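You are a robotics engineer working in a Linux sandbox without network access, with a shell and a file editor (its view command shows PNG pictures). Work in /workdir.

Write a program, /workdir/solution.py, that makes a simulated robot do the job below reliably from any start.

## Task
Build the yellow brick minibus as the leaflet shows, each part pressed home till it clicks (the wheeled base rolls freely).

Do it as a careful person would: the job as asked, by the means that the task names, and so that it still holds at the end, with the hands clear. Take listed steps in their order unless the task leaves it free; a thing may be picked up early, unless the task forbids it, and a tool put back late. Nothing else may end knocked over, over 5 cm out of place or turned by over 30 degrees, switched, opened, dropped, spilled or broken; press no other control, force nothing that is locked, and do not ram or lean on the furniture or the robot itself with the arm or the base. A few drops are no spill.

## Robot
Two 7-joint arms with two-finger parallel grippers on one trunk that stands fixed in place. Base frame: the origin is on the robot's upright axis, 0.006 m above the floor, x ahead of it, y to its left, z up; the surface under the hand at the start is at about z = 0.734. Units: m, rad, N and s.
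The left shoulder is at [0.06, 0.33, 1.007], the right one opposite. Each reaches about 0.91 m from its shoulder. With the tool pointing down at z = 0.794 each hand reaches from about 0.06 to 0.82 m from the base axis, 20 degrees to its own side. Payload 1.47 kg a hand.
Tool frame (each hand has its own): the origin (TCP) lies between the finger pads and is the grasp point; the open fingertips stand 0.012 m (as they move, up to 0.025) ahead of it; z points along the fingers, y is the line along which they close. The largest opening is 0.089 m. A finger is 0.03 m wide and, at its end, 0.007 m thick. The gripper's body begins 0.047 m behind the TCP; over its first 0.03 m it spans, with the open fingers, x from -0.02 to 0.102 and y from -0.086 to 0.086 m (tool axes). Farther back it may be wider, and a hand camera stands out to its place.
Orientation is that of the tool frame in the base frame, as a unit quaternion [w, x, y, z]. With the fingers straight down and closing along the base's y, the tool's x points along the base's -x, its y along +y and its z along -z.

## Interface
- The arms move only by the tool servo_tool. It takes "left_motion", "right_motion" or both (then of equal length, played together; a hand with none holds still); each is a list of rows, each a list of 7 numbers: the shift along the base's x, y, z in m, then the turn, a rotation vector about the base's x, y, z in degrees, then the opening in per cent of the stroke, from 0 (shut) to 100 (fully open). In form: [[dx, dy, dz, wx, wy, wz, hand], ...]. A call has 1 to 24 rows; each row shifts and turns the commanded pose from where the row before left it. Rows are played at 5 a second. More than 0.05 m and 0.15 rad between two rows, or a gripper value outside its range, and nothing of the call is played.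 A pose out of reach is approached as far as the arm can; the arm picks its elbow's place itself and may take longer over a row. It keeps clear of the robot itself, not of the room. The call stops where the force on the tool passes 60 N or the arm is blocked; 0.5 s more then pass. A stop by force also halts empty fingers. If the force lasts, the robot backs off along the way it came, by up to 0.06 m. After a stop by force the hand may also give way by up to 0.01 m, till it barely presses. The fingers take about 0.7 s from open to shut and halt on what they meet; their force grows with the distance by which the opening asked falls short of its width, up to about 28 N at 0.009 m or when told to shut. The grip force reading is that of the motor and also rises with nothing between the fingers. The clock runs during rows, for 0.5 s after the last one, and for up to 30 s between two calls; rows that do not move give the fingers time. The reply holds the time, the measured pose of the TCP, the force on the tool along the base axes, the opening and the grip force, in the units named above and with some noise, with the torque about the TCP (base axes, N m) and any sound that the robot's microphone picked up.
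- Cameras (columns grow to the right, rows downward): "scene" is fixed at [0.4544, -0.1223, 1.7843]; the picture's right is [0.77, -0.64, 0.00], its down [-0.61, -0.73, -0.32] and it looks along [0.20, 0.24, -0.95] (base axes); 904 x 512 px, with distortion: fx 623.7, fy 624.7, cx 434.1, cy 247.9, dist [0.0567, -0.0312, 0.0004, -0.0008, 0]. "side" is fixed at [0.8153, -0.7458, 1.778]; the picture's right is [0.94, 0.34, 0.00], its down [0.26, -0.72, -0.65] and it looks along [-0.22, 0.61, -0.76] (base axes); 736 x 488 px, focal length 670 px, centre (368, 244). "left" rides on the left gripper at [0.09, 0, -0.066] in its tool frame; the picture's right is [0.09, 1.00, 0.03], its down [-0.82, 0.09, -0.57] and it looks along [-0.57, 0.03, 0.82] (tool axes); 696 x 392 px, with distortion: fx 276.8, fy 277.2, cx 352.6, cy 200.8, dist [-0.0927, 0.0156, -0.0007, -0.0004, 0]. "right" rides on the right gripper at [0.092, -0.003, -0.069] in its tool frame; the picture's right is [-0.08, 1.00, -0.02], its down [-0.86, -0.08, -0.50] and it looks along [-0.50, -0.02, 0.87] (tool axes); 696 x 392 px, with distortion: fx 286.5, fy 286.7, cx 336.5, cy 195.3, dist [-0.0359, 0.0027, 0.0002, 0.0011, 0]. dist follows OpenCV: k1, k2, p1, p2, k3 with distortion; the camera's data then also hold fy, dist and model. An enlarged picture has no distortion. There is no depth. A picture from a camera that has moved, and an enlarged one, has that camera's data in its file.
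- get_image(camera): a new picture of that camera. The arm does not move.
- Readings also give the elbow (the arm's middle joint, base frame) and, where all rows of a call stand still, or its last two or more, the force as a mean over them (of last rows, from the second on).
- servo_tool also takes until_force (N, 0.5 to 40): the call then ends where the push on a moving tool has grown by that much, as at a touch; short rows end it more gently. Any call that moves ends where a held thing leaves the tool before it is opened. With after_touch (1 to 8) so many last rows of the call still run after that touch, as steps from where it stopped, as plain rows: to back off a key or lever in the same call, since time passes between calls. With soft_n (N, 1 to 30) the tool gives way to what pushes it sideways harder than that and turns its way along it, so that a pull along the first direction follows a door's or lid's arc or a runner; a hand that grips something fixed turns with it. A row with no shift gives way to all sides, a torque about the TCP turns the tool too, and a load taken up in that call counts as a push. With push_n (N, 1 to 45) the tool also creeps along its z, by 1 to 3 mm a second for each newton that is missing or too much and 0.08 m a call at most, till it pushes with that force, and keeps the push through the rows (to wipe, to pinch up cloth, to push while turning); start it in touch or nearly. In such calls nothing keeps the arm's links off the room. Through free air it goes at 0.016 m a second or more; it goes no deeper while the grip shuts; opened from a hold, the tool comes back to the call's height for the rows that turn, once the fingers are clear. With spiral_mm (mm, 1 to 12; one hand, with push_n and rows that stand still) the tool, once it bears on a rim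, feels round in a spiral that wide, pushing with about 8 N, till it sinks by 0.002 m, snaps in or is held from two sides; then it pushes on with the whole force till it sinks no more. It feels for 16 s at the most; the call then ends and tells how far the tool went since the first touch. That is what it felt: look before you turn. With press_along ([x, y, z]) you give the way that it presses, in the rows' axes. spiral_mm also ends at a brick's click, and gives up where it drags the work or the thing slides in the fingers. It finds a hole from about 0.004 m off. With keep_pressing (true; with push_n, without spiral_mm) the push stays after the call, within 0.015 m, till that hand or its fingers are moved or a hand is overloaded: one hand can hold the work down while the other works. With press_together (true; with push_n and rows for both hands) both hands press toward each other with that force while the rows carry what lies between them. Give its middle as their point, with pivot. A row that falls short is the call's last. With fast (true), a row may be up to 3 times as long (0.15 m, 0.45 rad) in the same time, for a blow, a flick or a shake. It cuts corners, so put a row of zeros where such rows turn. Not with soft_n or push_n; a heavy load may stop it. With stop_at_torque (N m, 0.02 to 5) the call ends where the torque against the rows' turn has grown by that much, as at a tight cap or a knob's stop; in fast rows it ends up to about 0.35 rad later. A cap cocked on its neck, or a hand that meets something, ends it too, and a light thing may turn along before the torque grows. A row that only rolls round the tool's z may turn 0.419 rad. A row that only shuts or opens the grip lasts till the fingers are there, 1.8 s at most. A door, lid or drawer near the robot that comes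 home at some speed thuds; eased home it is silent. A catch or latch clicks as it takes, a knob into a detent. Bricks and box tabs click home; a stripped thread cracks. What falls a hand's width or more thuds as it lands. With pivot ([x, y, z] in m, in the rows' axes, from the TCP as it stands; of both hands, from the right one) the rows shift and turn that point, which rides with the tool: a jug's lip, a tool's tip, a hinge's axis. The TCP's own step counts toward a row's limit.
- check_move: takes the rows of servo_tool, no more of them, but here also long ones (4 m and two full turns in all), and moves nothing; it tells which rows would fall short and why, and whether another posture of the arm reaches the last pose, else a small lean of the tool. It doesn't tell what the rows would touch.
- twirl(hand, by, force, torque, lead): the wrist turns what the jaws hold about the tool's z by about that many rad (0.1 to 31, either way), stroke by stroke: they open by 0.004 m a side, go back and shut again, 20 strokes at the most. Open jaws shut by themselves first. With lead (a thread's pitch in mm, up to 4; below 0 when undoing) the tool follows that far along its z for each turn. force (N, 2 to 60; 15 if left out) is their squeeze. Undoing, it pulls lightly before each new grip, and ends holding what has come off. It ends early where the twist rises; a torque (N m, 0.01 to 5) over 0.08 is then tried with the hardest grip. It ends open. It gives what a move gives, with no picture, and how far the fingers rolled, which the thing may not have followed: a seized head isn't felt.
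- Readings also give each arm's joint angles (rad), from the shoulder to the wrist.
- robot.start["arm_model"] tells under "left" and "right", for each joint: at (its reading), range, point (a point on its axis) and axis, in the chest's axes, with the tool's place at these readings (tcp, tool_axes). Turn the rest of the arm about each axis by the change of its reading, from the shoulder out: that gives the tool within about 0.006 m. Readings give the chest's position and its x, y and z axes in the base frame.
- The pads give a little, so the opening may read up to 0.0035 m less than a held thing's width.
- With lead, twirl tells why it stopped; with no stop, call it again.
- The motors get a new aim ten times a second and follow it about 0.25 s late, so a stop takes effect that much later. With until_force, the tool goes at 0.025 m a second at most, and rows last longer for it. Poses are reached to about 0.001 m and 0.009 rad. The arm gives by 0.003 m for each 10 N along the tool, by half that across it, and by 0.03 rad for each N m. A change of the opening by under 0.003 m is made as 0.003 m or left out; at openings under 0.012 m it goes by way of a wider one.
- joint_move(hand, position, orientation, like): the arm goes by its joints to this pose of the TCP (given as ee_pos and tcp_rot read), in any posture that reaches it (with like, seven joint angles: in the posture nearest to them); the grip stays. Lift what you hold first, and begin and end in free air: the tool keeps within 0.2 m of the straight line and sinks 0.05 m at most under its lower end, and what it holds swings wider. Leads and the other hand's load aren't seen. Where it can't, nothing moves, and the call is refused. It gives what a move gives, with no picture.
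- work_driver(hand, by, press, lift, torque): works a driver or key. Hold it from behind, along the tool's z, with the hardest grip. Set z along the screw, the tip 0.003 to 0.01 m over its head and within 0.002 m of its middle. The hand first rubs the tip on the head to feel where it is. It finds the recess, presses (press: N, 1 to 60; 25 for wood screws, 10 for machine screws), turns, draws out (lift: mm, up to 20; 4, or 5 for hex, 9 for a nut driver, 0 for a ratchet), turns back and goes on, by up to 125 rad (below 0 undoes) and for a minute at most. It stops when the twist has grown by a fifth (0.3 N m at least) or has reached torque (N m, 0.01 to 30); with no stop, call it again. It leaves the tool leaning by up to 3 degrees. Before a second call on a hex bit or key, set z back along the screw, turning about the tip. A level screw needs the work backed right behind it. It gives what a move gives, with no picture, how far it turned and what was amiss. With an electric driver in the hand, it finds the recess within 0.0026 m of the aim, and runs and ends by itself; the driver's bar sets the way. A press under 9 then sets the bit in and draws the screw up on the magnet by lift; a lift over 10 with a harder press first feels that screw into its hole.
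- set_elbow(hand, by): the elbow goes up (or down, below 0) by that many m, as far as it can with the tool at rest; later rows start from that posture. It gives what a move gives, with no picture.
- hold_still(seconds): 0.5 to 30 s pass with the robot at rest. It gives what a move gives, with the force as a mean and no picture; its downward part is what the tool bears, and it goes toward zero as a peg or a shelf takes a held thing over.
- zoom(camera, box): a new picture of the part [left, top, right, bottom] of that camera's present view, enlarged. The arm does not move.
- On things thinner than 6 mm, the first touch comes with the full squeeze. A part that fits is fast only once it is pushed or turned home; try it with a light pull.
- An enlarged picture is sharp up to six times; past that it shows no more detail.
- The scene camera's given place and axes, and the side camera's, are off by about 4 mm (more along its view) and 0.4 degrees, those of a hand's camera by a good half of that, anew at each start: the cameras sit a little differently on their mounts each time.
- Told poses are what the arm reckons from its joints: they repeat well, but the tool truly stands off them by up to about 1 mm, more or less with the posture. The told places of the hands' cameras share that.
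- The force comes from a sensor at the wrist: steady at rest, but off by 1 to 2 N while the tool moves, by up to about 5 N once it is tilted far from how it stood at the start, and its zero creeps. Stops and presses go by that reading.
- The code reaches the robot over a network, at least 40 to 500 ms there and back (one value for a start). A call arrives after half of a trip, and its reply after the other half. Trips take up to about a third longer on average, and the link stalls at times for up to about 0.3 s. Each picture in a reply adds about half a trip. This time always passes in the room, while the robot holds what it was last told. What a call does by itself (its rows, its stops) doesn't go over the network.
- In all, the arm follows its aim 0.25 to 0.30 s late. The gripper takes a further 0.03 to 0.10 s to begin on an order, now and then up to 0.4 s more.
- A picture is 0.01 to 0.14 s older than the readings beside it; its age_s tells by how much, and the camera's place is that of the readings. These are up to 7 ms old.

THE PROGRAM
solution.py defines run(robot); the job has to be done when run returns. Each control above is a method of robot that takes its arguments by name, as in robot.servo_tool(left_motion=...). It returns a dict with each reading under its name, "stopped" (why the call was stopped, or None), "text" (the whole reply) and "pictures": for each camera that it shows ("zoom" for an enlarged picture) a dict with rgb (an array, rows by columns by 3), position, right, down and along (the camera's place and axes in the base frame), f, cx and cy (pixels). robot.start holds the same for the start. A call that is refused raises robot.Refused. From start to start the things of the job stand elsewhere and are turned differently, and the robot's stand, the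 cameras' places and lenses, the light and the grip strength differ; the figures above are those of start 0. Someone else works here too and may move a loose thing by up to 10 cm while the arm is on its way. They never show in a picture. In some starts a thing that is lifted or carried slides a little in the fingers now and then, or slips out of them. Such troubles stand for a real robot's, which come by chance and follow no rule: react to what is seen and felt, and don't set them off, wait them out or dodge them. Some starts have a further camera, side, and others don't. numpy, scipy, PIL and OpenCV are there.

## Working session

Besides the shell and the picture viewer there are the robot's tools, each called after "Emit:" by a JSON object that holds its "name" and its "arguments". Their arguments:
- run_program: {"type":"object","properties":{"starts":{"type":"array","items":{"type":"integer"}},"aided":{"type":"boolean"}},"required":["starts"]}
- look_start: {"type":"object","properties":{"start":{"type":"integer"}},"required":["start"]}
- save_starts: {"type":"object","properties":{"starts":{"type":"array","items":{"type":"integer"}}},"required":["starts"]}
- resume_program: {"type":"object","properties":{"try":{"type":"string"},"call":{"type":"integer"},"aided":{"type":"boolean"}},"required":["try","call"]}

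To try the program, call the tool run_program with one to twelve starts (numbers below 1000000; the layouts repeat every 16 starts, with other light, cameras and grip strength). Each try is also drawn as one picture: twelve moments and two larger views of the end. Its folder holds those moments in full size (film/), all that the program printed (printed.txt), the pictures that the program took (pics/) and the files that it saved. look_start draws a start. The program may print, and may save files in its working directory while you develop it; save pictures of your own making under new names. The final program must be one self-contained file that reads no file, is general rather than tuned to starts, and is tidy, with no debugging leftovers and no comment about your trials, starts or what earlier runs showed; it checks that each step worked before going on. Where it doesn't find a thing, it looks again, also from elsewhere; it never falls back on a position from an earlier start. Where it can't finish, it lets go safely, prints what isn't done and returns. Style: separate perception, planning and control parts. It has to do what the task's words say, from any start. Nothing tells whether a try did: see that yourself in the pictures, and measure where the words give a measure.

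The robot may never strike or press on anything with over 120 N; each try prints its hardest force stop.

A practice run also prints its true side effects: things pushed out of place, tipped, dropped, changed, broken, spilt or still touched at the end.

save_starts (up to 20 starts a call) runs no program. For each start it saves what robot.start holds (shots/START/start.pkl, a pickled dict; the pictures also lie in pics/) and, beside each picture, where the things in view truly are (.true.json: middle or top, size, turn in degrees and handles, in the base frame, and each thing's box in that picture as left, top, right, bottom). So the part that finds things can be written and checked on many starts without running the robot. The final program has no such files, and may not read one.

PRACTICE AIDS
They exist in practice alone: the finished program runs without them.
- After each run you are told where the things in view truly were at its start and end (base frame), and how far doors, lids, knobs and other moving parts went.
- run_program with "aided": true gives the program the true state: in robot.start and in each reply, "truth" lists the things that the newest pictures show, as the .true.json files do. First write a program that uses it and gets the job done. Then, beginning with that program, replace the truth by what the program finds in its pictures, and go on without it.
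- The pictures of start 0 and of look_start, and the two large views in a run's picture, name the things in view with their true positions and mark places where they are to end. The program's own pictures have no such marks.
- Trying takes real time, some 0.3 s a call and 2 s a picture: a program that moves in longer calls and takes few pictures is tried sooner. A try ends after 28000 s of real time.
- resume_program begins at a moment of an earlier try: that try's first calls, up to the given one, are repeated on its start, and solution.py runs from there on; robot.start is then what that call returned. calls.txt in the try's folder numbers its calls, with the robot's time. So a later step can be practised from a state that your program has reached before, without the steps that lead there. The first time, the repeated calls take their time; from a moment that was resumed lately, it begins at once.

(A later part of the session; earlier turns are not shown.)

View /workdir/dev/end037.png

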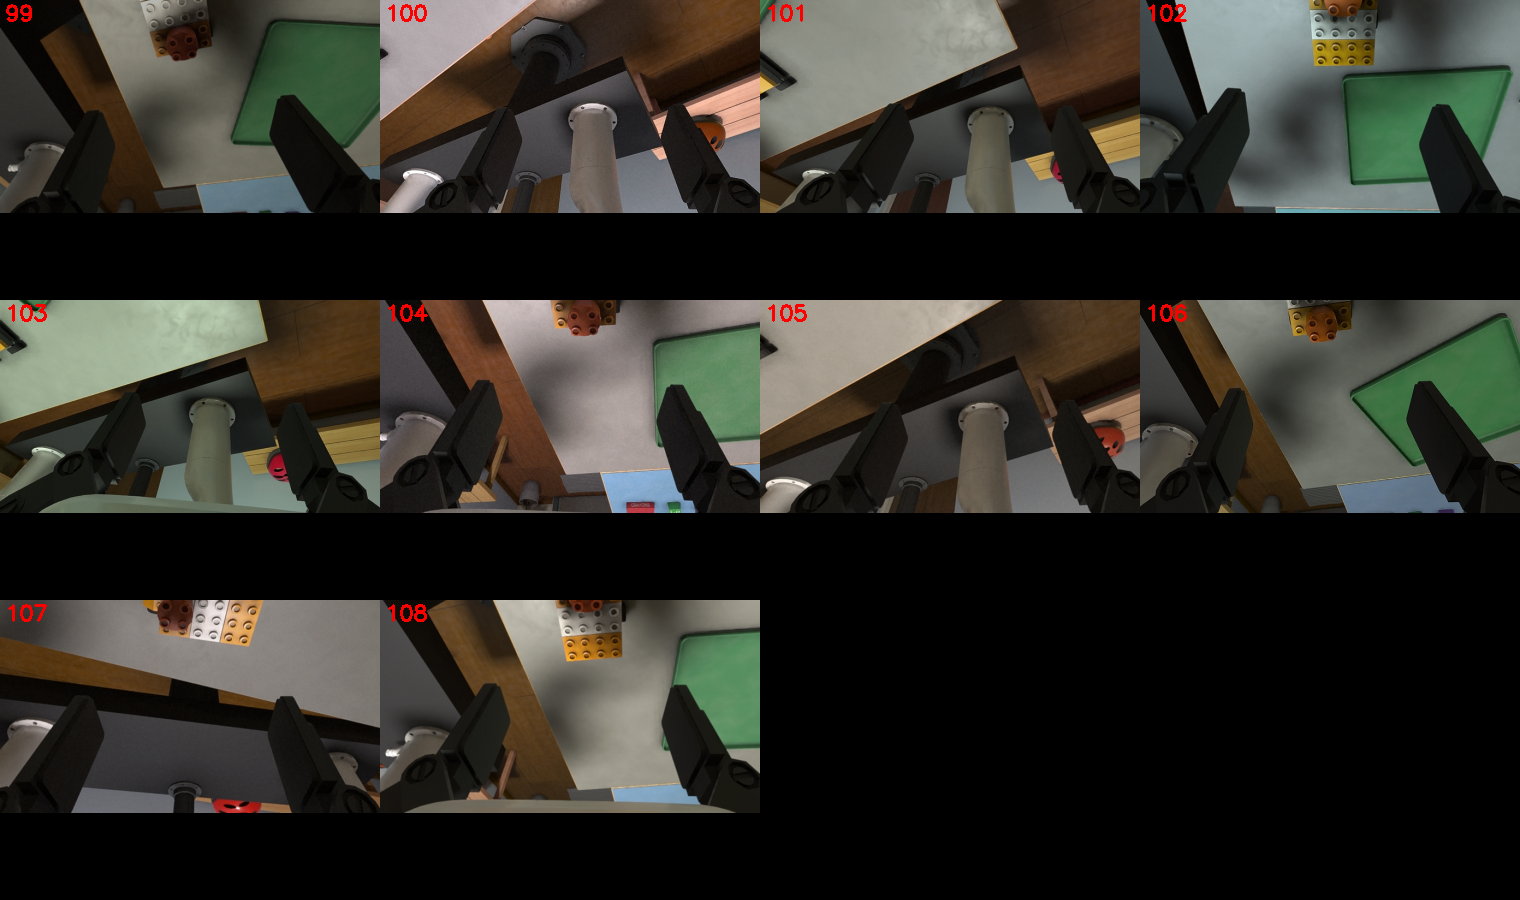

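Emit:
{"name": "run_program", "arguments": {"starts": [109,110,111,112,113,114]}}

```text
start 109: the program ran to its end; ended at 642 s after 379 calls; force stops 0; side effects: none; picture: runs/038_start109/film.png
truly, at the start (base frame, m): dark grey wheeled base middle [0.632, -0.01, 0.768], turned 129.0 degrees; yellow two-by-four brick middle [0.538, -0.176, 0.765], turned 132.0 degrees; yellow two-by-four brick middle [0.662, 0.407, 0.765], turned -69.0 degrees; white two-by-four brick middle [0.649, -0.176, 0.765], turned -90.0 degrees; yellow two-by-four sloped brick middle [0.785, 0.323, 0.765], turned 141.0 degrees; blue one-by-four window frame middle [0.717, 0.427, 0.775], turned 136.0 degrees; blue one-by-two window frame middle [0.624, 0.239, 0.775], turned -164.0 degrees; blue one-by-two window frame middle [0.465, -0.308, 0.775], turned 80.0 degrees; blue one-by-four window frame middle [0.71, 0.199, 0.775], turned 151.0 degrees; yellow two-by-four brick middle [0.588, -0.308, 0.765], turned -157.0 degrees; white two-by-four brick middle [0.595, 0.286, 0.765], turned 165.0 degrees; yellow two-by-four brick middle [0.712, 0.282, 0.765], turned -71.0 degrees; orange round brick middle [0.499, -0.204, 0.765], turned -43.0 degrees; right brick tray middle [0.605, -0.26, 0.758], turned -104.0 degrees; toy wheel middle [0.632, -0.073, 0.764], turned to 0.0 degrees (shut 0.0, open 360.0); toy wheel middle [0.57, 0.003, 0.764], turned to 0.0 degrees (shut 0.0, open 360.0)
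truly, at the end (base frame, m): dark grey wheeled base middle [0.444, 0.061, 0.768], turned 93.0 degrees; yellow two-by-four brick middle [0.458, 0.094, 0.793], turned 93.0 degrees; yellow two-by-four brick middle [0.442, 0.109, 0.851], turned 3.0 degrees; white two-by-four brick middle [0.445, 0.045, 0.793], turned 3.0 degrees; yellow two-by-four sloped brick middle [0.447, 0.013, 0.793], turned -87.0 degrees; blue one-by-four window frame middle [0.441, 0.117, 0.822], turned -177.0 degrees; blue one-by-two window frame middle [0.419, 0.076, 0.822], turned -87.0 degrees; blue one-by-two window frame middle [0.467, 0.078, 0.822], turned 93.0 degrees; blue one-by-four window frame middle [0.445, 0.037, 0.822], turned 3.0 degrees; yellow two-by-four brick middle [0.426, 0.092, 0.793], turned -87.0 degrees; white two-by-four brick middle [0.443, 0.077, 0.851], turned -177.0 degrees; yellow two-by-four brick middle [0.445, 0.045, 0.851], turned -177.0 degrees; orange round brick middle [0.445, 0.046, 0.87], turned 3.0 degrees; crayons middle [0.359, -0.776, 0.759], turned -11.0 degrees; right brick tray middle [0.605, -0.26, 0.758], turned -104.0 degrees; toy wheel middle [0.401, 0.108, 0.764], turned to 9.4 degrees (shut 0.0, open 360.0)
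truly, parts that move: toy wheel turns from 0 (shut) to 360 (open) degrees: 0 at the start, 0 to 0 on the way, 0 at the end; toy wheel turns from 0 (shut) to 360 (open) degrees: 0 at the start, 0 to 0 on the way, 0 at the end; toy wheel turns from 0 (shut) to 360 (open) degrees: 0 at the start, 0 to 0 on the way, 0 at the end; toy wheel turns from 0 (shut) to 360 (open) degrees: 0 at the start, 0 to 0 on the way, 0 at the end; toy wheel turns from 0 (shut) to 360 (open) degrees: 4.4 at the start, 4.4 to 4.4 on the way, 4.4 at the end; toy wheel turns from 0 (shut) to 360 (open) degrees: -2.2 at the start, -2.2 to -2.2 on the way, -2.2 at the end; toy wheel turns from 0 (shut) to 360 (open) degrees: 3.8 at the start, 3.8 to 3.8 on the way, 3.8 at the end; toy wheel turns from 0 (shut) to 360 (open) degrees: 4 at the start, 4 to 4 on the way, 4 at the end
The right floor brick is on.
The left floor brick is on.
The white floor brick is on.
The bonnet is on.
The rear window is on.
The right side window is on.
The left side window is on.
The windscreen is on.
The rear roof brick is on.
The white roof brick is on.
The front roof brick is on.
The roof light is on.
The minibus is built.

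start 110: the program ran to its end; ended at 580 s after 371 calls; force stops 0; side effects: none; picture: runs/038_start110/film.png
truly, at the start (base frame, m): 
truly, at the end (base frame, m): 
truly, parts that move: toy wheel turns from 0 (shut) to 360 (open) degrees: -0 at the start, -0.2 to -0 on the way, -0.2 at the end; toy wheel turns from 0 (shut) to 360 (open) degrees: -0 at the start, -0.1 to -0 on the way, -0.1 at the end; toy wheel turns from 0 (shut) to 360 (open) degrees: -0 at the start, -0 to -0 on the way, -0 at the end; toy wheel turns from 0 (shut) to 360 (open) degrees: -0 at the start, -0 to -0 on the way, -0 at the end; toy wheel turns from 0 (shut) to 360 (open) degrees: -0.1 at the start, -0.1 to -0.1 on the way, -0.1 at the end; toy wheel turns from 0 (shut) to 360 (open) degrees: -0.2 at the start, -0.2 to -0.2 on the way, -0.2 at the end; toy wheel turns from 0 (shut) to 360 (open) degrees: -0.2 at the start, -0.2 to -0.2 on the way, -0.2 at the end; toy wheel turns from 0 (shut) to 360 (open) degrees: -0.2 at the start, -0.2 to -0.2 on the way, -0.2 at the end
The right floor brick is on.
The left floor brick is on.
The white floor brick is on.
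The bonnet is on.
The rear window is on.
The right side window is on.
The left side window is on.
The windscreen is on.
The rear roof brick is on.
The white roof brick is on.
The front roof brick is on.
The roof light is on.
The minibus is built.

start 111: the program ran to its end; ended at 705 s after 403 calls; force stops 0; side effects: none; picture: runs/038_start111/film.png
truly, at the start (base frame, m): dark grey wheeled base middle [0.735, 0.144, 0.767], turned 123.0 degrees; yellow two-by-four brick middle [0.772, 0.008, 0.764], turned -22.0 degrees; yellow two-by-four brick middle [0.666, 0.525, 0.764], turned 156.0 degrees; white two-by-four brick middle [0.749, 0.432, 0.764], turned -78.0 degrees; yellow two-by-four sloped brick middle [0.728, -0.094, 0.764], turned -22.0 degrees; blue one-by-four window frame middle [0.638, 0.332, 0.774], turned 62.0 degrees; blue one-by-two window frame middle [0.72, 0.369, 0.774], turned 111.0 degrees; blue one-by-two window frame middle [0.645, -0.183, 0.774], turned 138.0 degrees; blue one-by-four window frame middle [0.665, 0.438, 0.774], turned -152.0 degrees; yellow two-by-four brick middle [0.803, 0.432, 0.764], turned 101.0 degrees; white two-by-four brick middle [0.652, -0.044, 0.764], turned -116.0 degrees; yellow two-by-four brick middle [0.612, 0.48, 0.764], turned -171.0 degrees; orange round brick middle [0.651, -0.13, 0.764], turned 24.0 degrees; toy wheel middle [0.675, 0.163, 0.763], turned to -0.0 degrees (shut 0.0, open 360.0); toy wheel middle [0.729, 0.081, 0.763], turned to -0.0 degrees (shut 0.0, open 360.0); right brick tray middle [0.737, -0.111, 0.757], turned -92.0 degrees
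truly, at the end (base frame, m): dark grey wheeled base middle [0.473, 0.031, 0.767], turned 92.0 degrees; yellow two-by-four brick middle [0.473, 0.015, 0.85], turned -178.0 degrees; yellow two-by-four brick middle [0.488, 0.064, 0.792], turned 92.0 degrees; white two-by-four brick middle [0.472, 0.047, 0.85], turned -178.0 degrees; yellow two-by-four sloped brick middle [0.474, -0.017, 0.792], turned -88.0 degrees; blue one-by-four window frame middle [0.474, 0.007, 0.821], turned 2.0 degrees; blue one-by-two window frame middle [0.496, 0.048, 0.821], turned 92.0 degrees; blue one-by-two window frame middle [0.449, 0.046, 0.821], turned 92.0 degrees; blue one-by-four window frame middle [0.471, 0.087, 0.821], turned 2.0 degrees; yellow two-by-four brick middle [0.472, 0.079, 0.85], turned -178.0 degrees; white two-by-four brick middle [0.473, 0.015, 0.792], turned 2.0 degrees; yellow two-by-four brick middle [0.456, 0.063, 0.792], turned 92.0 degrees; orange round brick middle [0.473, 0.015, 0.869], turned 1.0 degrees; crayons middle [0.585, -0.671, 0.758], turned 0.0 degrees
truly, parts that move: toy wheel turns from 0 (shut) to 360 (open) degrees: -0 at the start, -0 to -0 on the way, -0 at the end; toy wheel turns from 0 (shut) to 360 (open) degrees: -0 at the start, -0 to -0 on the way, -0 at the end; toy wheel turns from 0 (shut) to 360 (open) degrees: -0 at the start, -0 to -0 on the way, -0 at the end; toy wheel turns from 0 (shut) to 360 (open) degrees: -0 at the start, -0 to -0 on the way, -0 at the end; toy wheel turns from 0 (shut) to 360 (open) degrees: -2 at the start, -2 to -2 on the way, -2 at the end; toy wheel turns from 0 (shut) to 360 (open) degrees: -4.9 at the start, -4.9 to -4.9 on the way, -4.9 at the end; toy wheel turns from 0 (shut) to 360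 (open) degrees: -3.8 at the start, -3.8 to -3.8 on the way, -3.8 at the end; toy wheel turns from 0 (shut) to 360 (open) degrees: -2 at the start, -2 to -2 on the way, -2 at the end
The right floor brick is on.
The left floor brick is on.
The white floor brick is on.
The bonnet is on.
The rear window is on.
The right side window is on.
The left side window is on.
The windscreen is on.
The rear roof brick is on.
The white roof brick is on.
The front roof brick is on.
The roof light is on.
The minibus is built.

start 112: the program ran to its end; ended at 895 s after 526 calls; force stops 1, the hardest at 60 N; side effects: none; picture: runs/038_start112/film.png
truly, at the start (base frame, m): dark grey wheeled base middle [0.63, 0.183, 0.752], turned -72.0 degrees; yellow two-by-four brick middle [0.804, -0.136, 0.75], turned -51.0 degrees; yellow two-by-four brick middle [0.557, 0.521, 0.75], turned -7.0 degrees; white two-by-four brick middle [0.665, 0.002, 0.75], turned 59.0 degrees; yellow two-by-four sloped brick middle [0.703, 0.508, 0.75], turned 50.0 degrees; blue one-by-four window frame middle [0.719, -0.115, 0.759], turned -135.0 degrees; blue one-by-two window frame middle [0.599, 0.005, 0.759], turned -158.0 degrees; blue one-by-two window frame middle [0.532, 0.389, 0.759], turned 0.0 degrees; blue one-by-four window frame middle [0.667, -0.113, 0.759], turned 86.0 degrees; yellow two-by-four brick middle [0.582, -0.094, 0.75], turned 96.0 degrees; white two-by-four brick middle [0.738, -0.209, 0.75], turned 171.0 degrees; yellow two-by-four brick middle [0.608, 0.367, 0.75], turned 176.0 degrees; orange round brick middle [0.542, 0.454, 0.75], turned 59.0 degrees; toy wheel middle [0.577, 0.218, 0.748], turned to 0.0 degrees (shut 0.0, open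 360.0); toy wheel middle [0.653, 0.242, 0.748], turned to 0.0 degrees (shut 0.0, open 360.0); toy wheel middle [0.607, 0.124, 0.748], turned to 0.0 degrees (shut 0.0, open 360.0)
truly, at the end (base frame, m): dark grey wheeled base middle [0.412, 0.005, 0.752], turned -89.0 degrees; yellow two-by-four brick middle [0.412, 0.021, 0.835], turned 1.0 degrees; yellow two-by-four brick middle [0.413, -0.043, 0.835], turned -179.0 degrees; white two-by-four brick middle [0.413, -0.011, 0.835], turned 1.0 degrees; yellow two-by-four sloped brick middle [0.412, 0.053, 0.778], turned 91.0 degrees; blue one-by-four window frame middle [0.412, 0.029, 0.807], turned 1.0 degrees; blue one-by-two window frame middle [0.437, -0.01, 0.807], turned -89.0 degrees; blue one-by-two window frame middle [0.389, -0.011, 0.807], turned -89.0 degrees; blue one-by-four window frame middle [0.413, -0.051, 0.806], turned 1.0 degrees; yellow two-by-four brick middle [0.397, -0.027, 0.778], turned 91.0 degrees; white two-by-four brick middle [0.412, 0.021, 0.778], turned -179.0 degrees; yellow two-by-four brick middle [0.429, -0.027, 0.778], turned 91.0 degrees; orange round brick middle [0.412, 0.021, 0.855], turned 1.0 degrees; right brick tray middle [0.65, 0.46, 0.742], turned -95.0 degrees
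truly, parts that move: toy wheel turns from 0 (shut) to 360 (open) degrees: 0 at the start, 0 to 0 on the way, 0 at the end; toy wheel turns from 0 (shut) to 360 (open) degrees: 0 at the start, 0 to 0 on the way, 0 at the end; toy wheel turns from 0 (shut) to 360 (open) degrees: 0 at the start, 0 to 0 on the way, 0 at the end; toy wheel turns from 0 (shut) to 360 (open) degrees: 0 at the start, -23.4 to 0 on the way, -23.4 at the end; toy wheel turns from 0 (shut) to 360 (open) degrees: 0 at the start, 0 to 0 on the way, 0 at the end; toy wheel turns from 0 (shut) to 360 (open) degrees: 1 at the start, 1 to 1 on the way, 1 at the end; toy wheel turns from 0 (shut) to 360 (open) degrees: 0.9 at the start, 0.9 to 0.9 on the way, 0.9 at the end; toy wheel turns from 0 (shut) to 360 (open) degrees: -1 at the start, -1 to -1 on the way, -1 at the end
The right floor brick is on.
The left floor brick is on.
The white floor brick is on.
The bonnet is on.
The rear window is on.
The right side window is on.
The left side window is on.
The windscreen is on.
Setback: the fingers did not get hold of the yellow brick.
The rear roof brick is on.
Setback: there is no way to take the white brick.
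The white roof brick is on.
The front roof brick is on.
The roof light is on.
The minibus is built.

start 113: the program ran to its end; ended at 619 s after 432 calls; force stops 0; side effects: none; picture: runs/038_start113/film.png
truly, at the start (base frame, m): dark grey wheeled base middle [0.72, 0.135, 0.758], turned 110.0 degrees; yellow two-by-four brick middle [0.63, -0.265, 0.755], turned -64.0 degrees; yellow two-by-four brick middle [0.695, -0.17, 0.755], turned 105.0 degrees; white two-by-four brick middle [0.579, 0.521, 0.755], turned 116.0 degrees; yellow two-by-four sloped brick middle [0.621, -0.055, 0.755], turned 177.0 degrees; blue one-by-four window frame middle [0.678, 0.514, 0.765], turned -78.0 degrees; blue one-by-two window frame middle [0.601, 0.304, 0.765], turned 42.0 degrees; blue one-by-two window frame middle [0.592, -0.219, 0.765], turned 14.0 degrees; blue one-by-four window frame middle [0.638, 0.414, 0.765], turned 75.0 degrees; yellow two-by-four brick middle [0.563, 0.39, 0.755], turned 100.0 degrees; white two-by-four brick middle [0.623, 0.536, 0.755], turned 117.0 degrees; yellow two-by-four brick middle [0.712, 0.307, 0.755], turned 14.0 degrees; orange round brick middle [0.605, -0.166, 0.755], turned -96.0 degrees; toy wheel middle [0.698, 0.075, 0.754], turned to 0.0 degrees (shut 0.0, open 360.0); toy wheel middle [0.665, 0.167, 0.754], turned to 0.0 degrees (shut 0.0, open 360.0); left brick tray middle [0.668, 0.43, 0.747], turned -90.0 degrees
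truly, at the end (base frame, m): dark grey wheeled base middle [0.444, -0.002, 0.758], turned 89.0 degrees; yellow two-by-four brick middle [0.429, 0.03, 0.783], turned 89.0 degrees; yellow two-by-four brick middle [0.461, 0.03, 0.783], turned 89.0 degrees; white two-by-four brick middle [0.444, -0.018, 0.783], turned -1.0 degrees; yellow two-by-four sloped brick middle [0.444, -0.05, 0.783], turned -91.0 degrees; blue one-by-four window frame middle [0.444, -0.026, 0.812], turned 179.0 degrees; blue one-by-two window frame middle [0.421, 0.015, 0.812], turned 89.0 degrees; blue one-by-two window frame middle [0.469, 0.014, 0.812], turned 89.0 degrees; blue one-by-four window frame middle [0.445, 0.054, 0.812], turned 179.0 degrees; yellow two-by-four brick middle [0.445, 0.047, 0.841], turned 180.0 degrees; white two-by-four brick middle [0.445, 0.014, 0.841], turned -1.0 degrees; yellow two-by-four brick middle [0.444, -0.018, 0.841], turned 179.0 degrees; orange round brick middle [0.444, -0.018, 0.86], turned -91.0 degrees; left brick tray middle [0.668, 0.43, 0.747], turned -90.0 degrees
truly, parts that move: toy wheel turns from 0 (shut) to 360 (open) degrees: 0 at the start, 0 to 0 on the way, 0 at the end; toy wheel turns from 0 (shut) to 360 (open) degrees: 0 at the start, 0 to 0 on the way, 0 at the end; toy wheel turns from 0 (shut) to 360 (open) degrees: 0 at the start, 0 to 0 on the way, 0 at the end; toy wheel turns from 0 (shut) to 360 (open) degrees: 0 at the start, 0 to 0 on the way, 0 at the end; toy wheel turns from 0 (shut) to 360 (open) degrees: 3.3 at the start, 3.3 to 3.3 on the way, 3.3 at the end; toy wheel turns from 0 (shut) to 360 (open) degrees: -2.8 at the start, -2.8 to -2.8 on the way, -2.8 at the end; toy wheel turns from 0 (shut) to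 360 (open) degrees: 2.3 at the start, 2.3 to 2.3 on the way, 2.3 at the end; toy wheel turns from 0 (shut) to 360 (open) degrees: 4 at the start, 4 to 4 on the way, 4 at the end
The right floor brick is on.
The left floor brick is on.
The white floor brick is on.
The bonnet is on.
The rear window is on.
The right side window is on.
The left side window is on.
The windscreen is on.
The rear roof brick is on.
The white roof brick is on.
The front roof brick is on.
The roof light is on.
The minibus is built.

start 114: the program ran to its end; ended at 641 s after 391 calls; force stops 0; side effects: none; picture: runs/038_start114/film.png
truly, at the start (base frame, m): dark grey wheeled base middle [0.69, 0.114, 0.764], turned 74.0 degrees; yellow two-by-four brick middle [0.525, 0.446, 0.762], turned 143.0 degrees; yellow two-by-four brick middle [0.646, 0.258, 0.762], turned -173.0 degrees; white two-by-four brick middle [0.696, -0.218, 0.762], turned -59.0 degrees; yellow two-by-four sloped brick middle [0.783, -0.143, 0.762], turned -12.0 degrees; blue one-by-four window frame middle [0.647, 0.378, 0.771], turned 125.0 degrees; blue one-by-two window frame middle [0.687, 0.313, 0.771], turned -155.0 degrees; blue one-by-two window frame middle [0.635, -0.286, 0.771], turned 36.0 degrees; blue one-by-four window frame middle [0.592, 0.483, 0.771], turned 91.0 degrees; yellow two-by-four brick middle [0.524, 0.36, 0.762], turned 64.0 degrees; white two-by-four brick middle [0.611, 0.553, 0.758], turned 6.0 degrees; yellow two-by-four brick middle [0.688, -0.311, 0.762], turned 18.0 degrees; orange round brick middle [0.609, -0.217, 0.762], turned -90.0 degrees; toy wheel middle [0.665, 0.172, 0.76], turned to 0.0 degrees (shut 0.0, open 360.0); left brick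 tray middle [0.628, 0.386, 0.754], turned -81.0 degrees; crayons middle [0.563, -0.743, 0.755], turned 3.0 degrees
truly, at the end (base frame, m): dark grey wheeled base middle [0.445, 0.054, 0.764], turned 91.0 degrees; yellow two-by-four brick middle [0.461, 0.086, 0.79], turned 91.0 degrees; yellow two-by-four brick middle [0.445, 0.102, 0.847], turned -179.0 degrees; white two-by-four brick middle [0.445, 0.038, 0.79], turned 1.0 degrees; yellow two-by-four sloped brick middle [0.446, 0.006, 0.79], turned -89.0 degrees; blue one-by-four window frame middle [0.444, 0.11, 0.819], turned -179.0 degrees; blue one-by-two window frame middle [0.421, 0.069, 0.819], turned -89.0 degrees; blue one-by-two window frame middle [0.469, 0.07, 0.819], turned 91.0 degrees; blue one-by-four window frame middle [0.446, 0.03, 0.818], turned 1.0 degrees; yellow two-by-four brick middle [0.445, 0.038, 0.847], turned 1.0 degrees; white two-by-four brick middle [0.445, 0.07, 0.847], turned -179.0 degrees; yellow two-by-four brick middle [0.429, 0.085, 0.79], turned 91.0 degrees; orange round brick middle [0.445, 0.038, 0.867], turned 90.0 degrees; left brick tray middle [0.628, 0.386, 0.754], turned -81.0 degrees; toy wheel middle [0.404, 0.102, 0.76], turned to -1.8 degrees (shut 0.0, open 360.0)
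truly, parts that move: toy wheel turns from 0 (shut) to 360 (open) degrees: 0 at the start, -13.9 to 7.8 on the way, -1.8 at the end; toy wheel turns from 0 (shut) to 360 (open) degrees: 0 at the start, 0 to 0 on the way, 0 at the end; toy wheel turns from 0 (shut) to 360 (open) degrees: 0 at the start, 0 to 0 on the way, 0 at the end; toy wheel turns from 0 (shut) to 360 (open) degrees: 0 at the start, 0 to 0 on the way, 0 at the end; toy wheel turns from 0 (shut) to 360 (open) degrees: 0 at the start, 0 to 0 on the way, 0 at the end; toy wheel turns from 0 (shut) to 360 (open) degrees: -0.8 at the start, -0.8 to -0.8 on the way, -0.8 at the end; toy wheel turns from 0 (shut) to 360 (open) degrees: 0.1 at the start, 0.1 to 0.1 on the way, 0.1 at the end; toy wheel turns from 0 (shut) to 360 (open) degrees: -1.4 at the start, -1.4 to -1.4 on the way, -1.4 at the end
The right floor brick is on.
The left floor brick is on.
The white floor brick is on.
The bonnet is on.
The rear window is on.
The right side window is on.
The left side window is on.
The windscreen is on.
The rear roof brick is on.
The white roof brick is on.
The front roof brick is on.
The roof light is on.
The minibus is built.
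```

View /workdir/runs/038_start112/film.png

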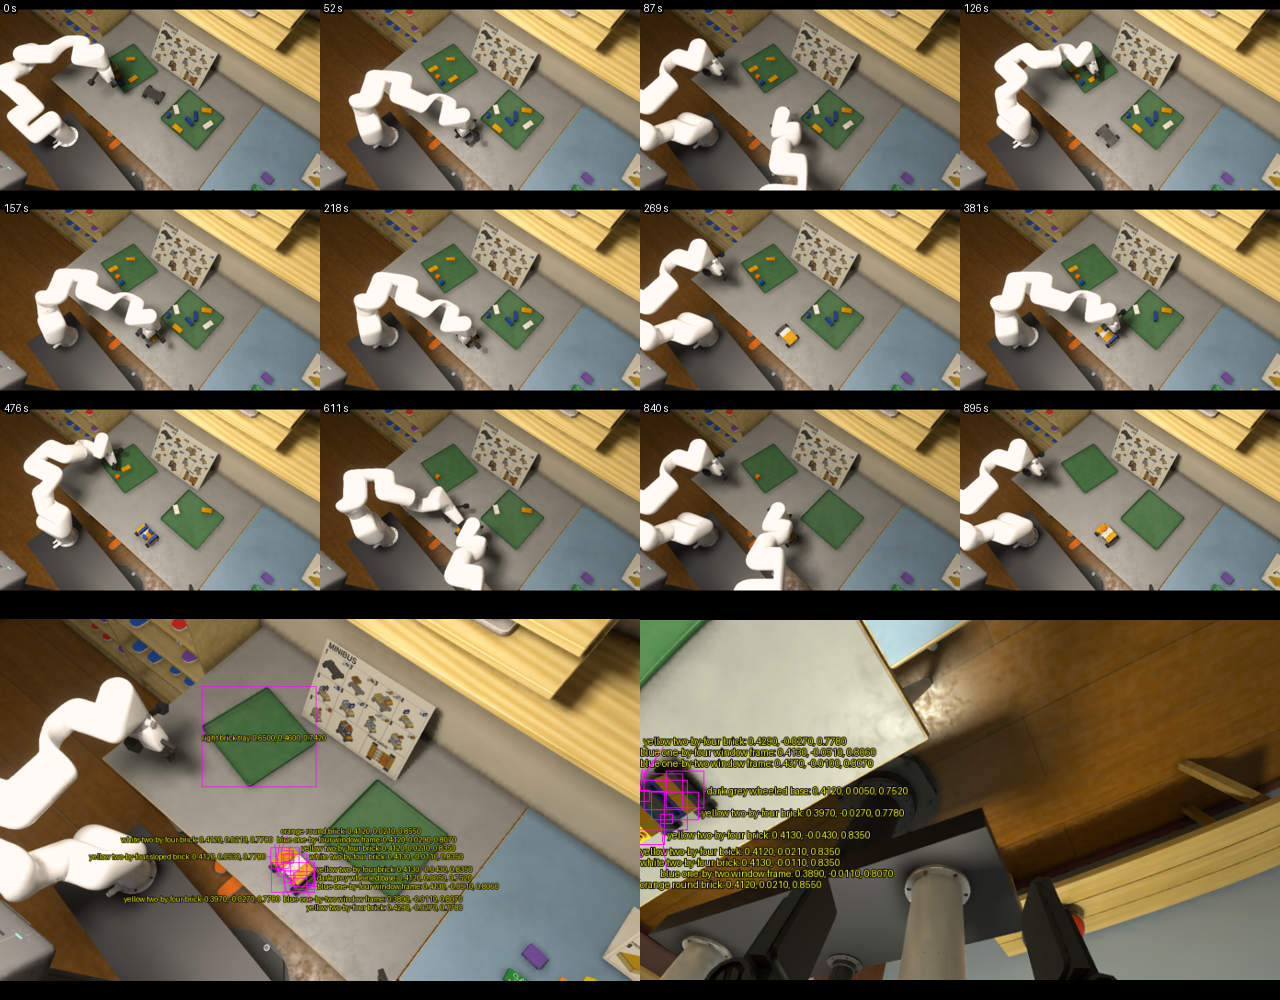

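View /workdir/runs/038_start110/film.png

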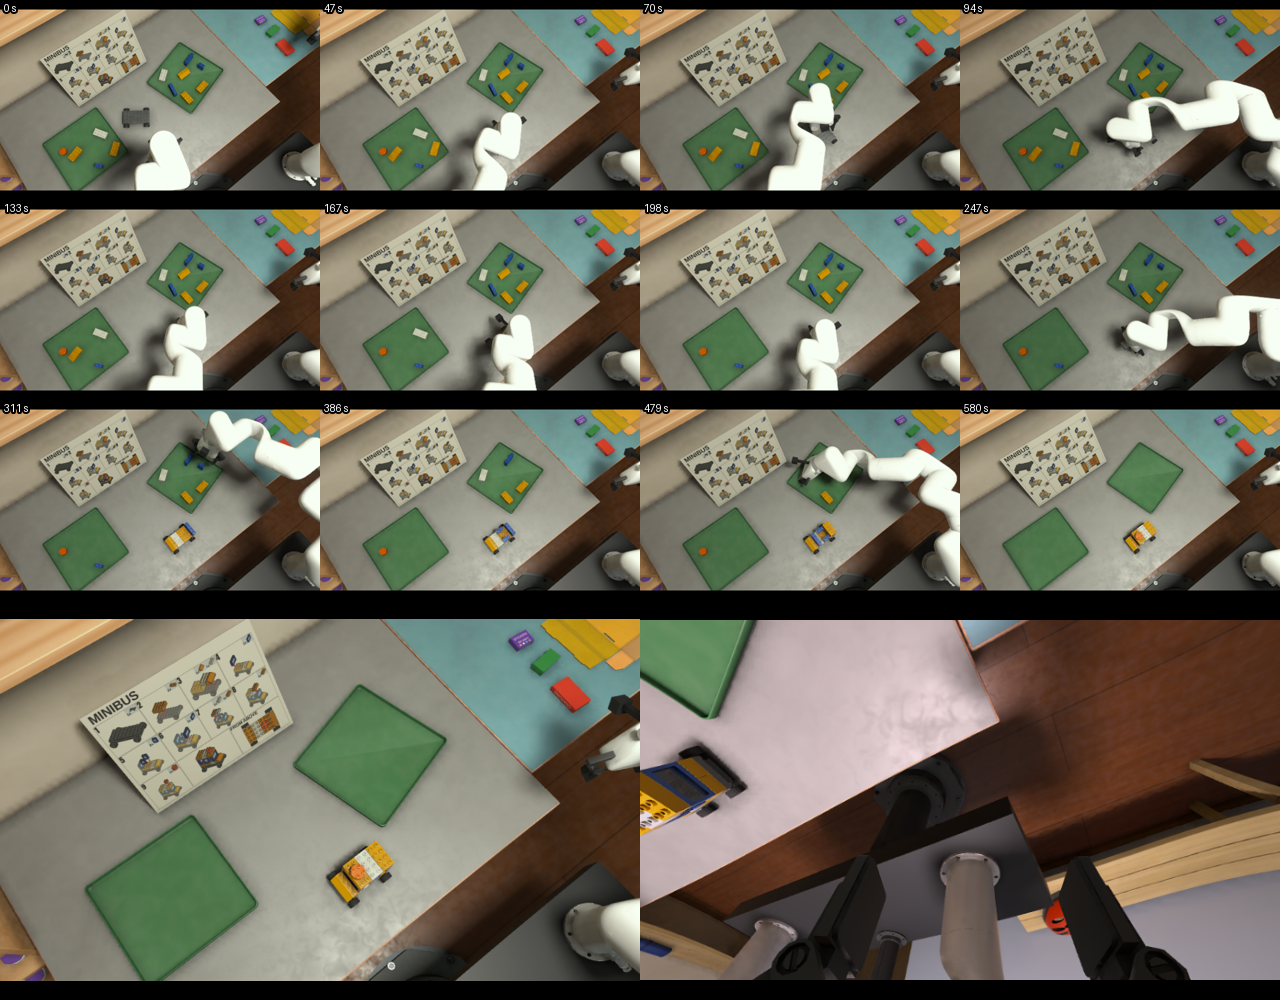

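```bash
cd /workdir && grep -v "s servo_tool$\|s zoom$\|s joint_move$\|check_move$\|get_image$\|hold_still$" runs/038_start112/calls.txt | head; ls runs/038_start112/pics/*.png | wc -l; ls runs/038_start110/pics/*.png | tail -12; cat $(ls runs/038_start110/pics/*.json | tail -1)
```

```text
144
runs/038_start110/pics/370_zoom.png
runs/038_start110/pics/372_zoom.png
runs/038_start110/pics/379_zoom.png
runs/038_start110/pics/384_zoom.png
runs/038_start110/pics/392_zoom.png
runs/038_start110/pics/396_zoom.png
runs/038_start110/pics/399_zoom.png
runs/038_start110/pics/406_zoom.png
runs/038_start110/pics/408_zoom.png
runs/038_start110/pics/410_zoom.png
runs/038_start110/pics/411_zoom.png
runs/038_start110/pics/412_zoom.png
{"position": [0.401, -0.4936, 1.0839], "right": [-0.4567, -0.889, -0.0355], "down": [-0.7738, 0.3773, 0.5088], "along": [-0.4389, 0.2597, -0.8601], "f": 330.8, "cx": 364.4, "cy": 111.0, "age_s": 0.101}
```

```bash
cd /workdir && python3 - <<'E'
import glob,cv2,numpy as np,os
d='runs/038_start112'
calls=[l.split() for l in open(d+'/calls.txt')]
zt=[c[1] for c in calls if c[3] in('zoom','get_image')]
fs=[f for f in sorted(glob.glob(d+'/pics/*.png')) if not os.path.basename(f).startswith('000')]
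print(len(zt),len(fs))
tiles=[]
for f,t in zip(fs[::-1],zt[::-1]):
    if 470<float(t)<720:
        im=cv2.imread(f); h,w=im.shape[:2]
        k=min(260/w,170/h); im=cv2.resize(im,None,fx=k,fy=k,interpolation=cv2.INTER_AREA)
        T=np.zeros((170,260,3),np.uint8); T[:im.shape[0],:im.shape[1]]=im[:170,:260]
        cv2.putText(T,os.path.basename(f)[:3]+' '+t,(3,14),0,0.5,(0,0,255),2); tiles.append(T)
tiles=tiles[::-1]
while len(tiles)%7: tiles.append(np.zeros_like(tiles[0]))
cv2.imwrite('dev/m112.png',np.vstack([np.hstack(tiles[i:i+7]) for i in range(0,len(tiles),7)]))
E
```

```text
140 140
```

View /workdir/dev/m112.png

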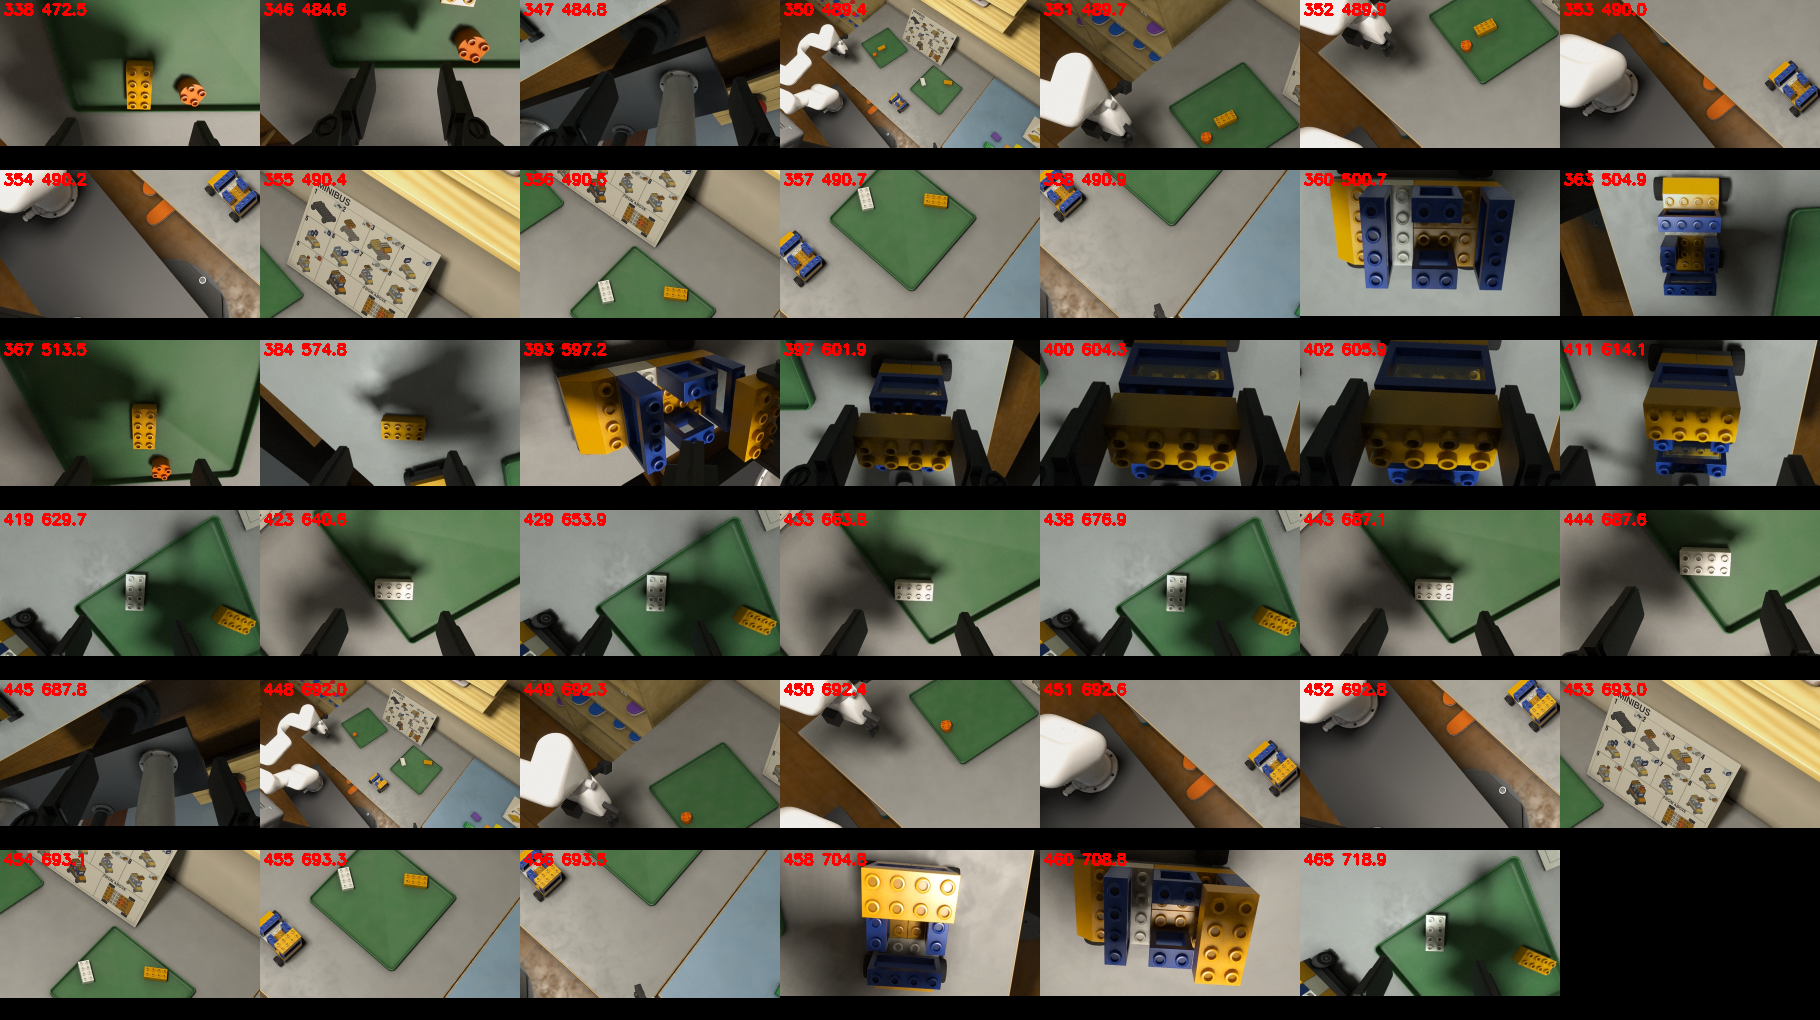

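```bash
cd /workdir && grep -n "^def \|^class " dev/p4_plan.py && sed -n '/^def plan_pick/,/^def [a-z_]*(/p' dev/p4_plan.py; grep -n "plan_pick\|self.approach\|self.shoulders" dev/p*.py
```

```text
18:class World:
129:def bulk_of(kind):
136:def bus_bulk(steps):
140:def fingertip(opening):
146:def finger_blocks(inner, outer):
156:def hand_points(inner, outer):
167:def finger_screens(tool, opening):
174:def clearance(points, solids):
178:def bearing(shoulder, place):
182:def wrist_angle(shoulder, tool):
187:def lean_of(tool):
191:def hand_down(shoulder, place, angle=0.0, lean=0.0):
196:def parking_place(shoulder):
201:def strain(shoulder, tool):
221:class Grasp:
228:def grasp_at(angle, offset, tip_height, width, cost, lean=0.0, roll=0.0):
235:def upright_grasps(kind):
252:def toppled_grasps(thing):
273:def studs_of(kind, place):
278:def studs_under(step, studs):
285:def bearing_studs(step):
289:def bearing_point(step):
293:def uppermost(steps):
298:def seat_offset(step, bus, part):
305:def tips_bus(step):
310:def is_at_rear(world, shoulder):
314:def plan_brace(world, shoulder):
327:class Seating:
334:def plan_seating(world, step, shoulder, hold, width, leeway=0.0):
360:def thumb_spots(step):
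372:def plan_thumb(world, step, spot, shoulder):
383:class Pick:
396:def plan_pick(world, things, shoulders, step=None):
423:def plan_work_pose(world, shoulders, side, load):
434:def plan_free_spot(world, shoulders, near):
445:def plan_staging(world, shoulders, side, tool, load, step):
466:def plan_view(world, shoulders, point, distance, angle):
477:def plan_search(world, near):
485:def plan_sidestep(step, built):
492:def plan_climb(shoulder, tool, height):
499:def plan_path(shoulder, start, goal, stride):
def plan_pick(world, things, shoulders, step=None):
    """The best way to pick up one of these things; direct if it can be seated as it is held."""
    options = []
    for thing, (side, shoulder) in itertools.product(things, shoulders.items()):
        later = [other for other in world.steps_left() if step and other is not step]
        spare = 3 * (is_at_rear(world, shoulder) and any(tips_bus(other) and other.kind is thing.kind for other in later))
        for grasp in upright_grasps(thing.kind) if thing.upright else toppled_grasps(thing):
            tool = thing.pose @ grasp.tool
            options.append((grasp.cost + strain(shoulder, tool) + world.dislike(tool) + spare, thing, side, grasp))
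    obstacles = {thing: world.obstacles(thing.position, thing, thing.kind is not BASE) for thing in things}
    best = None
    for cost, thing, side, grasp in sorted(options, key=lambda option: option[0]):
        if cost >= (best.cost if best else IMPOSSIBLE):
            break
        seating = REGRASP_COST
        if step and thing.upright:
            seating = plan_seating(world, step, shoulders[side], grasp.tool, grasp.width).cost
        cost += min(seating, REGRASP_COST)
        for gap in (9 * MM, 5 * MM, 3 * MM, 2 * MM):
            points = apply(thing.pose @ grasp.tool, hand_points(grasp.width, grasp.width + 2 * gap))
            margin = min(gap, clearance(points, obstacles[thing]))
            total = cost + np.interp(margin / MM, [-4, 0, 1, 2, 3, 5, 9], [200, 30, 9, 3.5, 1.5, 0.3, 0])
            if best is None or total < best.cost:
                best = Pick(total, thing, side, grasp, grasp.width + 2 * gap, seating < REGRASP_COST)
    return best


def plan_work_pose(world, shoulders, side, load):
dev/p4_plan.py:396:def plan_pick(world, things, shoulders, step=None):
dev/p4_plan.py:460:        pick = plan_pick(world, [Thing(load.kind, levelled(place))], shoulders, step)
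dev/p6_job.py:9:        self.shoulders = {side: arm.shoulder for side, arm in self.arms.items()}
dev/p6_job.py:42:        _, side, goal = plan_view(self.world, {side: self.shoulders[side] for side in sides}, point, distance, angle)
dev/p6_job.py:144:            if world.missing() and plan_view(world, self.shoulders, place, 0.26, angle)[0] < 10:
dev/p6_job.py:171:            pick = plan_pick(self.world, things, self.shoulders, step)
dev/p6_job.py:236:            world.bus = self.put_down(arm, plan_work_pose(world, self.shoulders, arm.side, arm.load))
dev/p6_job.py:238:            place = plan_staging(world, self.shoulders, arm.side, arm.tool, arm.load, step)
dev/p6_job.py:246:                self.set_aside(self.take(self.approach([stray], None)))
dev/p6_job.py:251:            pick = self.approach(things, step)
dev/p7_job.py:146:        sides = [side for side in self.arms if is_at_rear(self.world, self.shoulders[side]) or not tips_bus(step)]
dev/p7_job.py:238:        self.set_aside(self.take(self.approach([Thing(BASE, self.world.bus)], None)))
dev/p7_job.py:244:        pick = None if world.built else plan_pick(world, [t for t in world.loose if t.kind is kind], self.shoulders)
dev/p7_job.py:245:        if pick and not is_at_rear(world, self.shoulders[pick.side]):
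```

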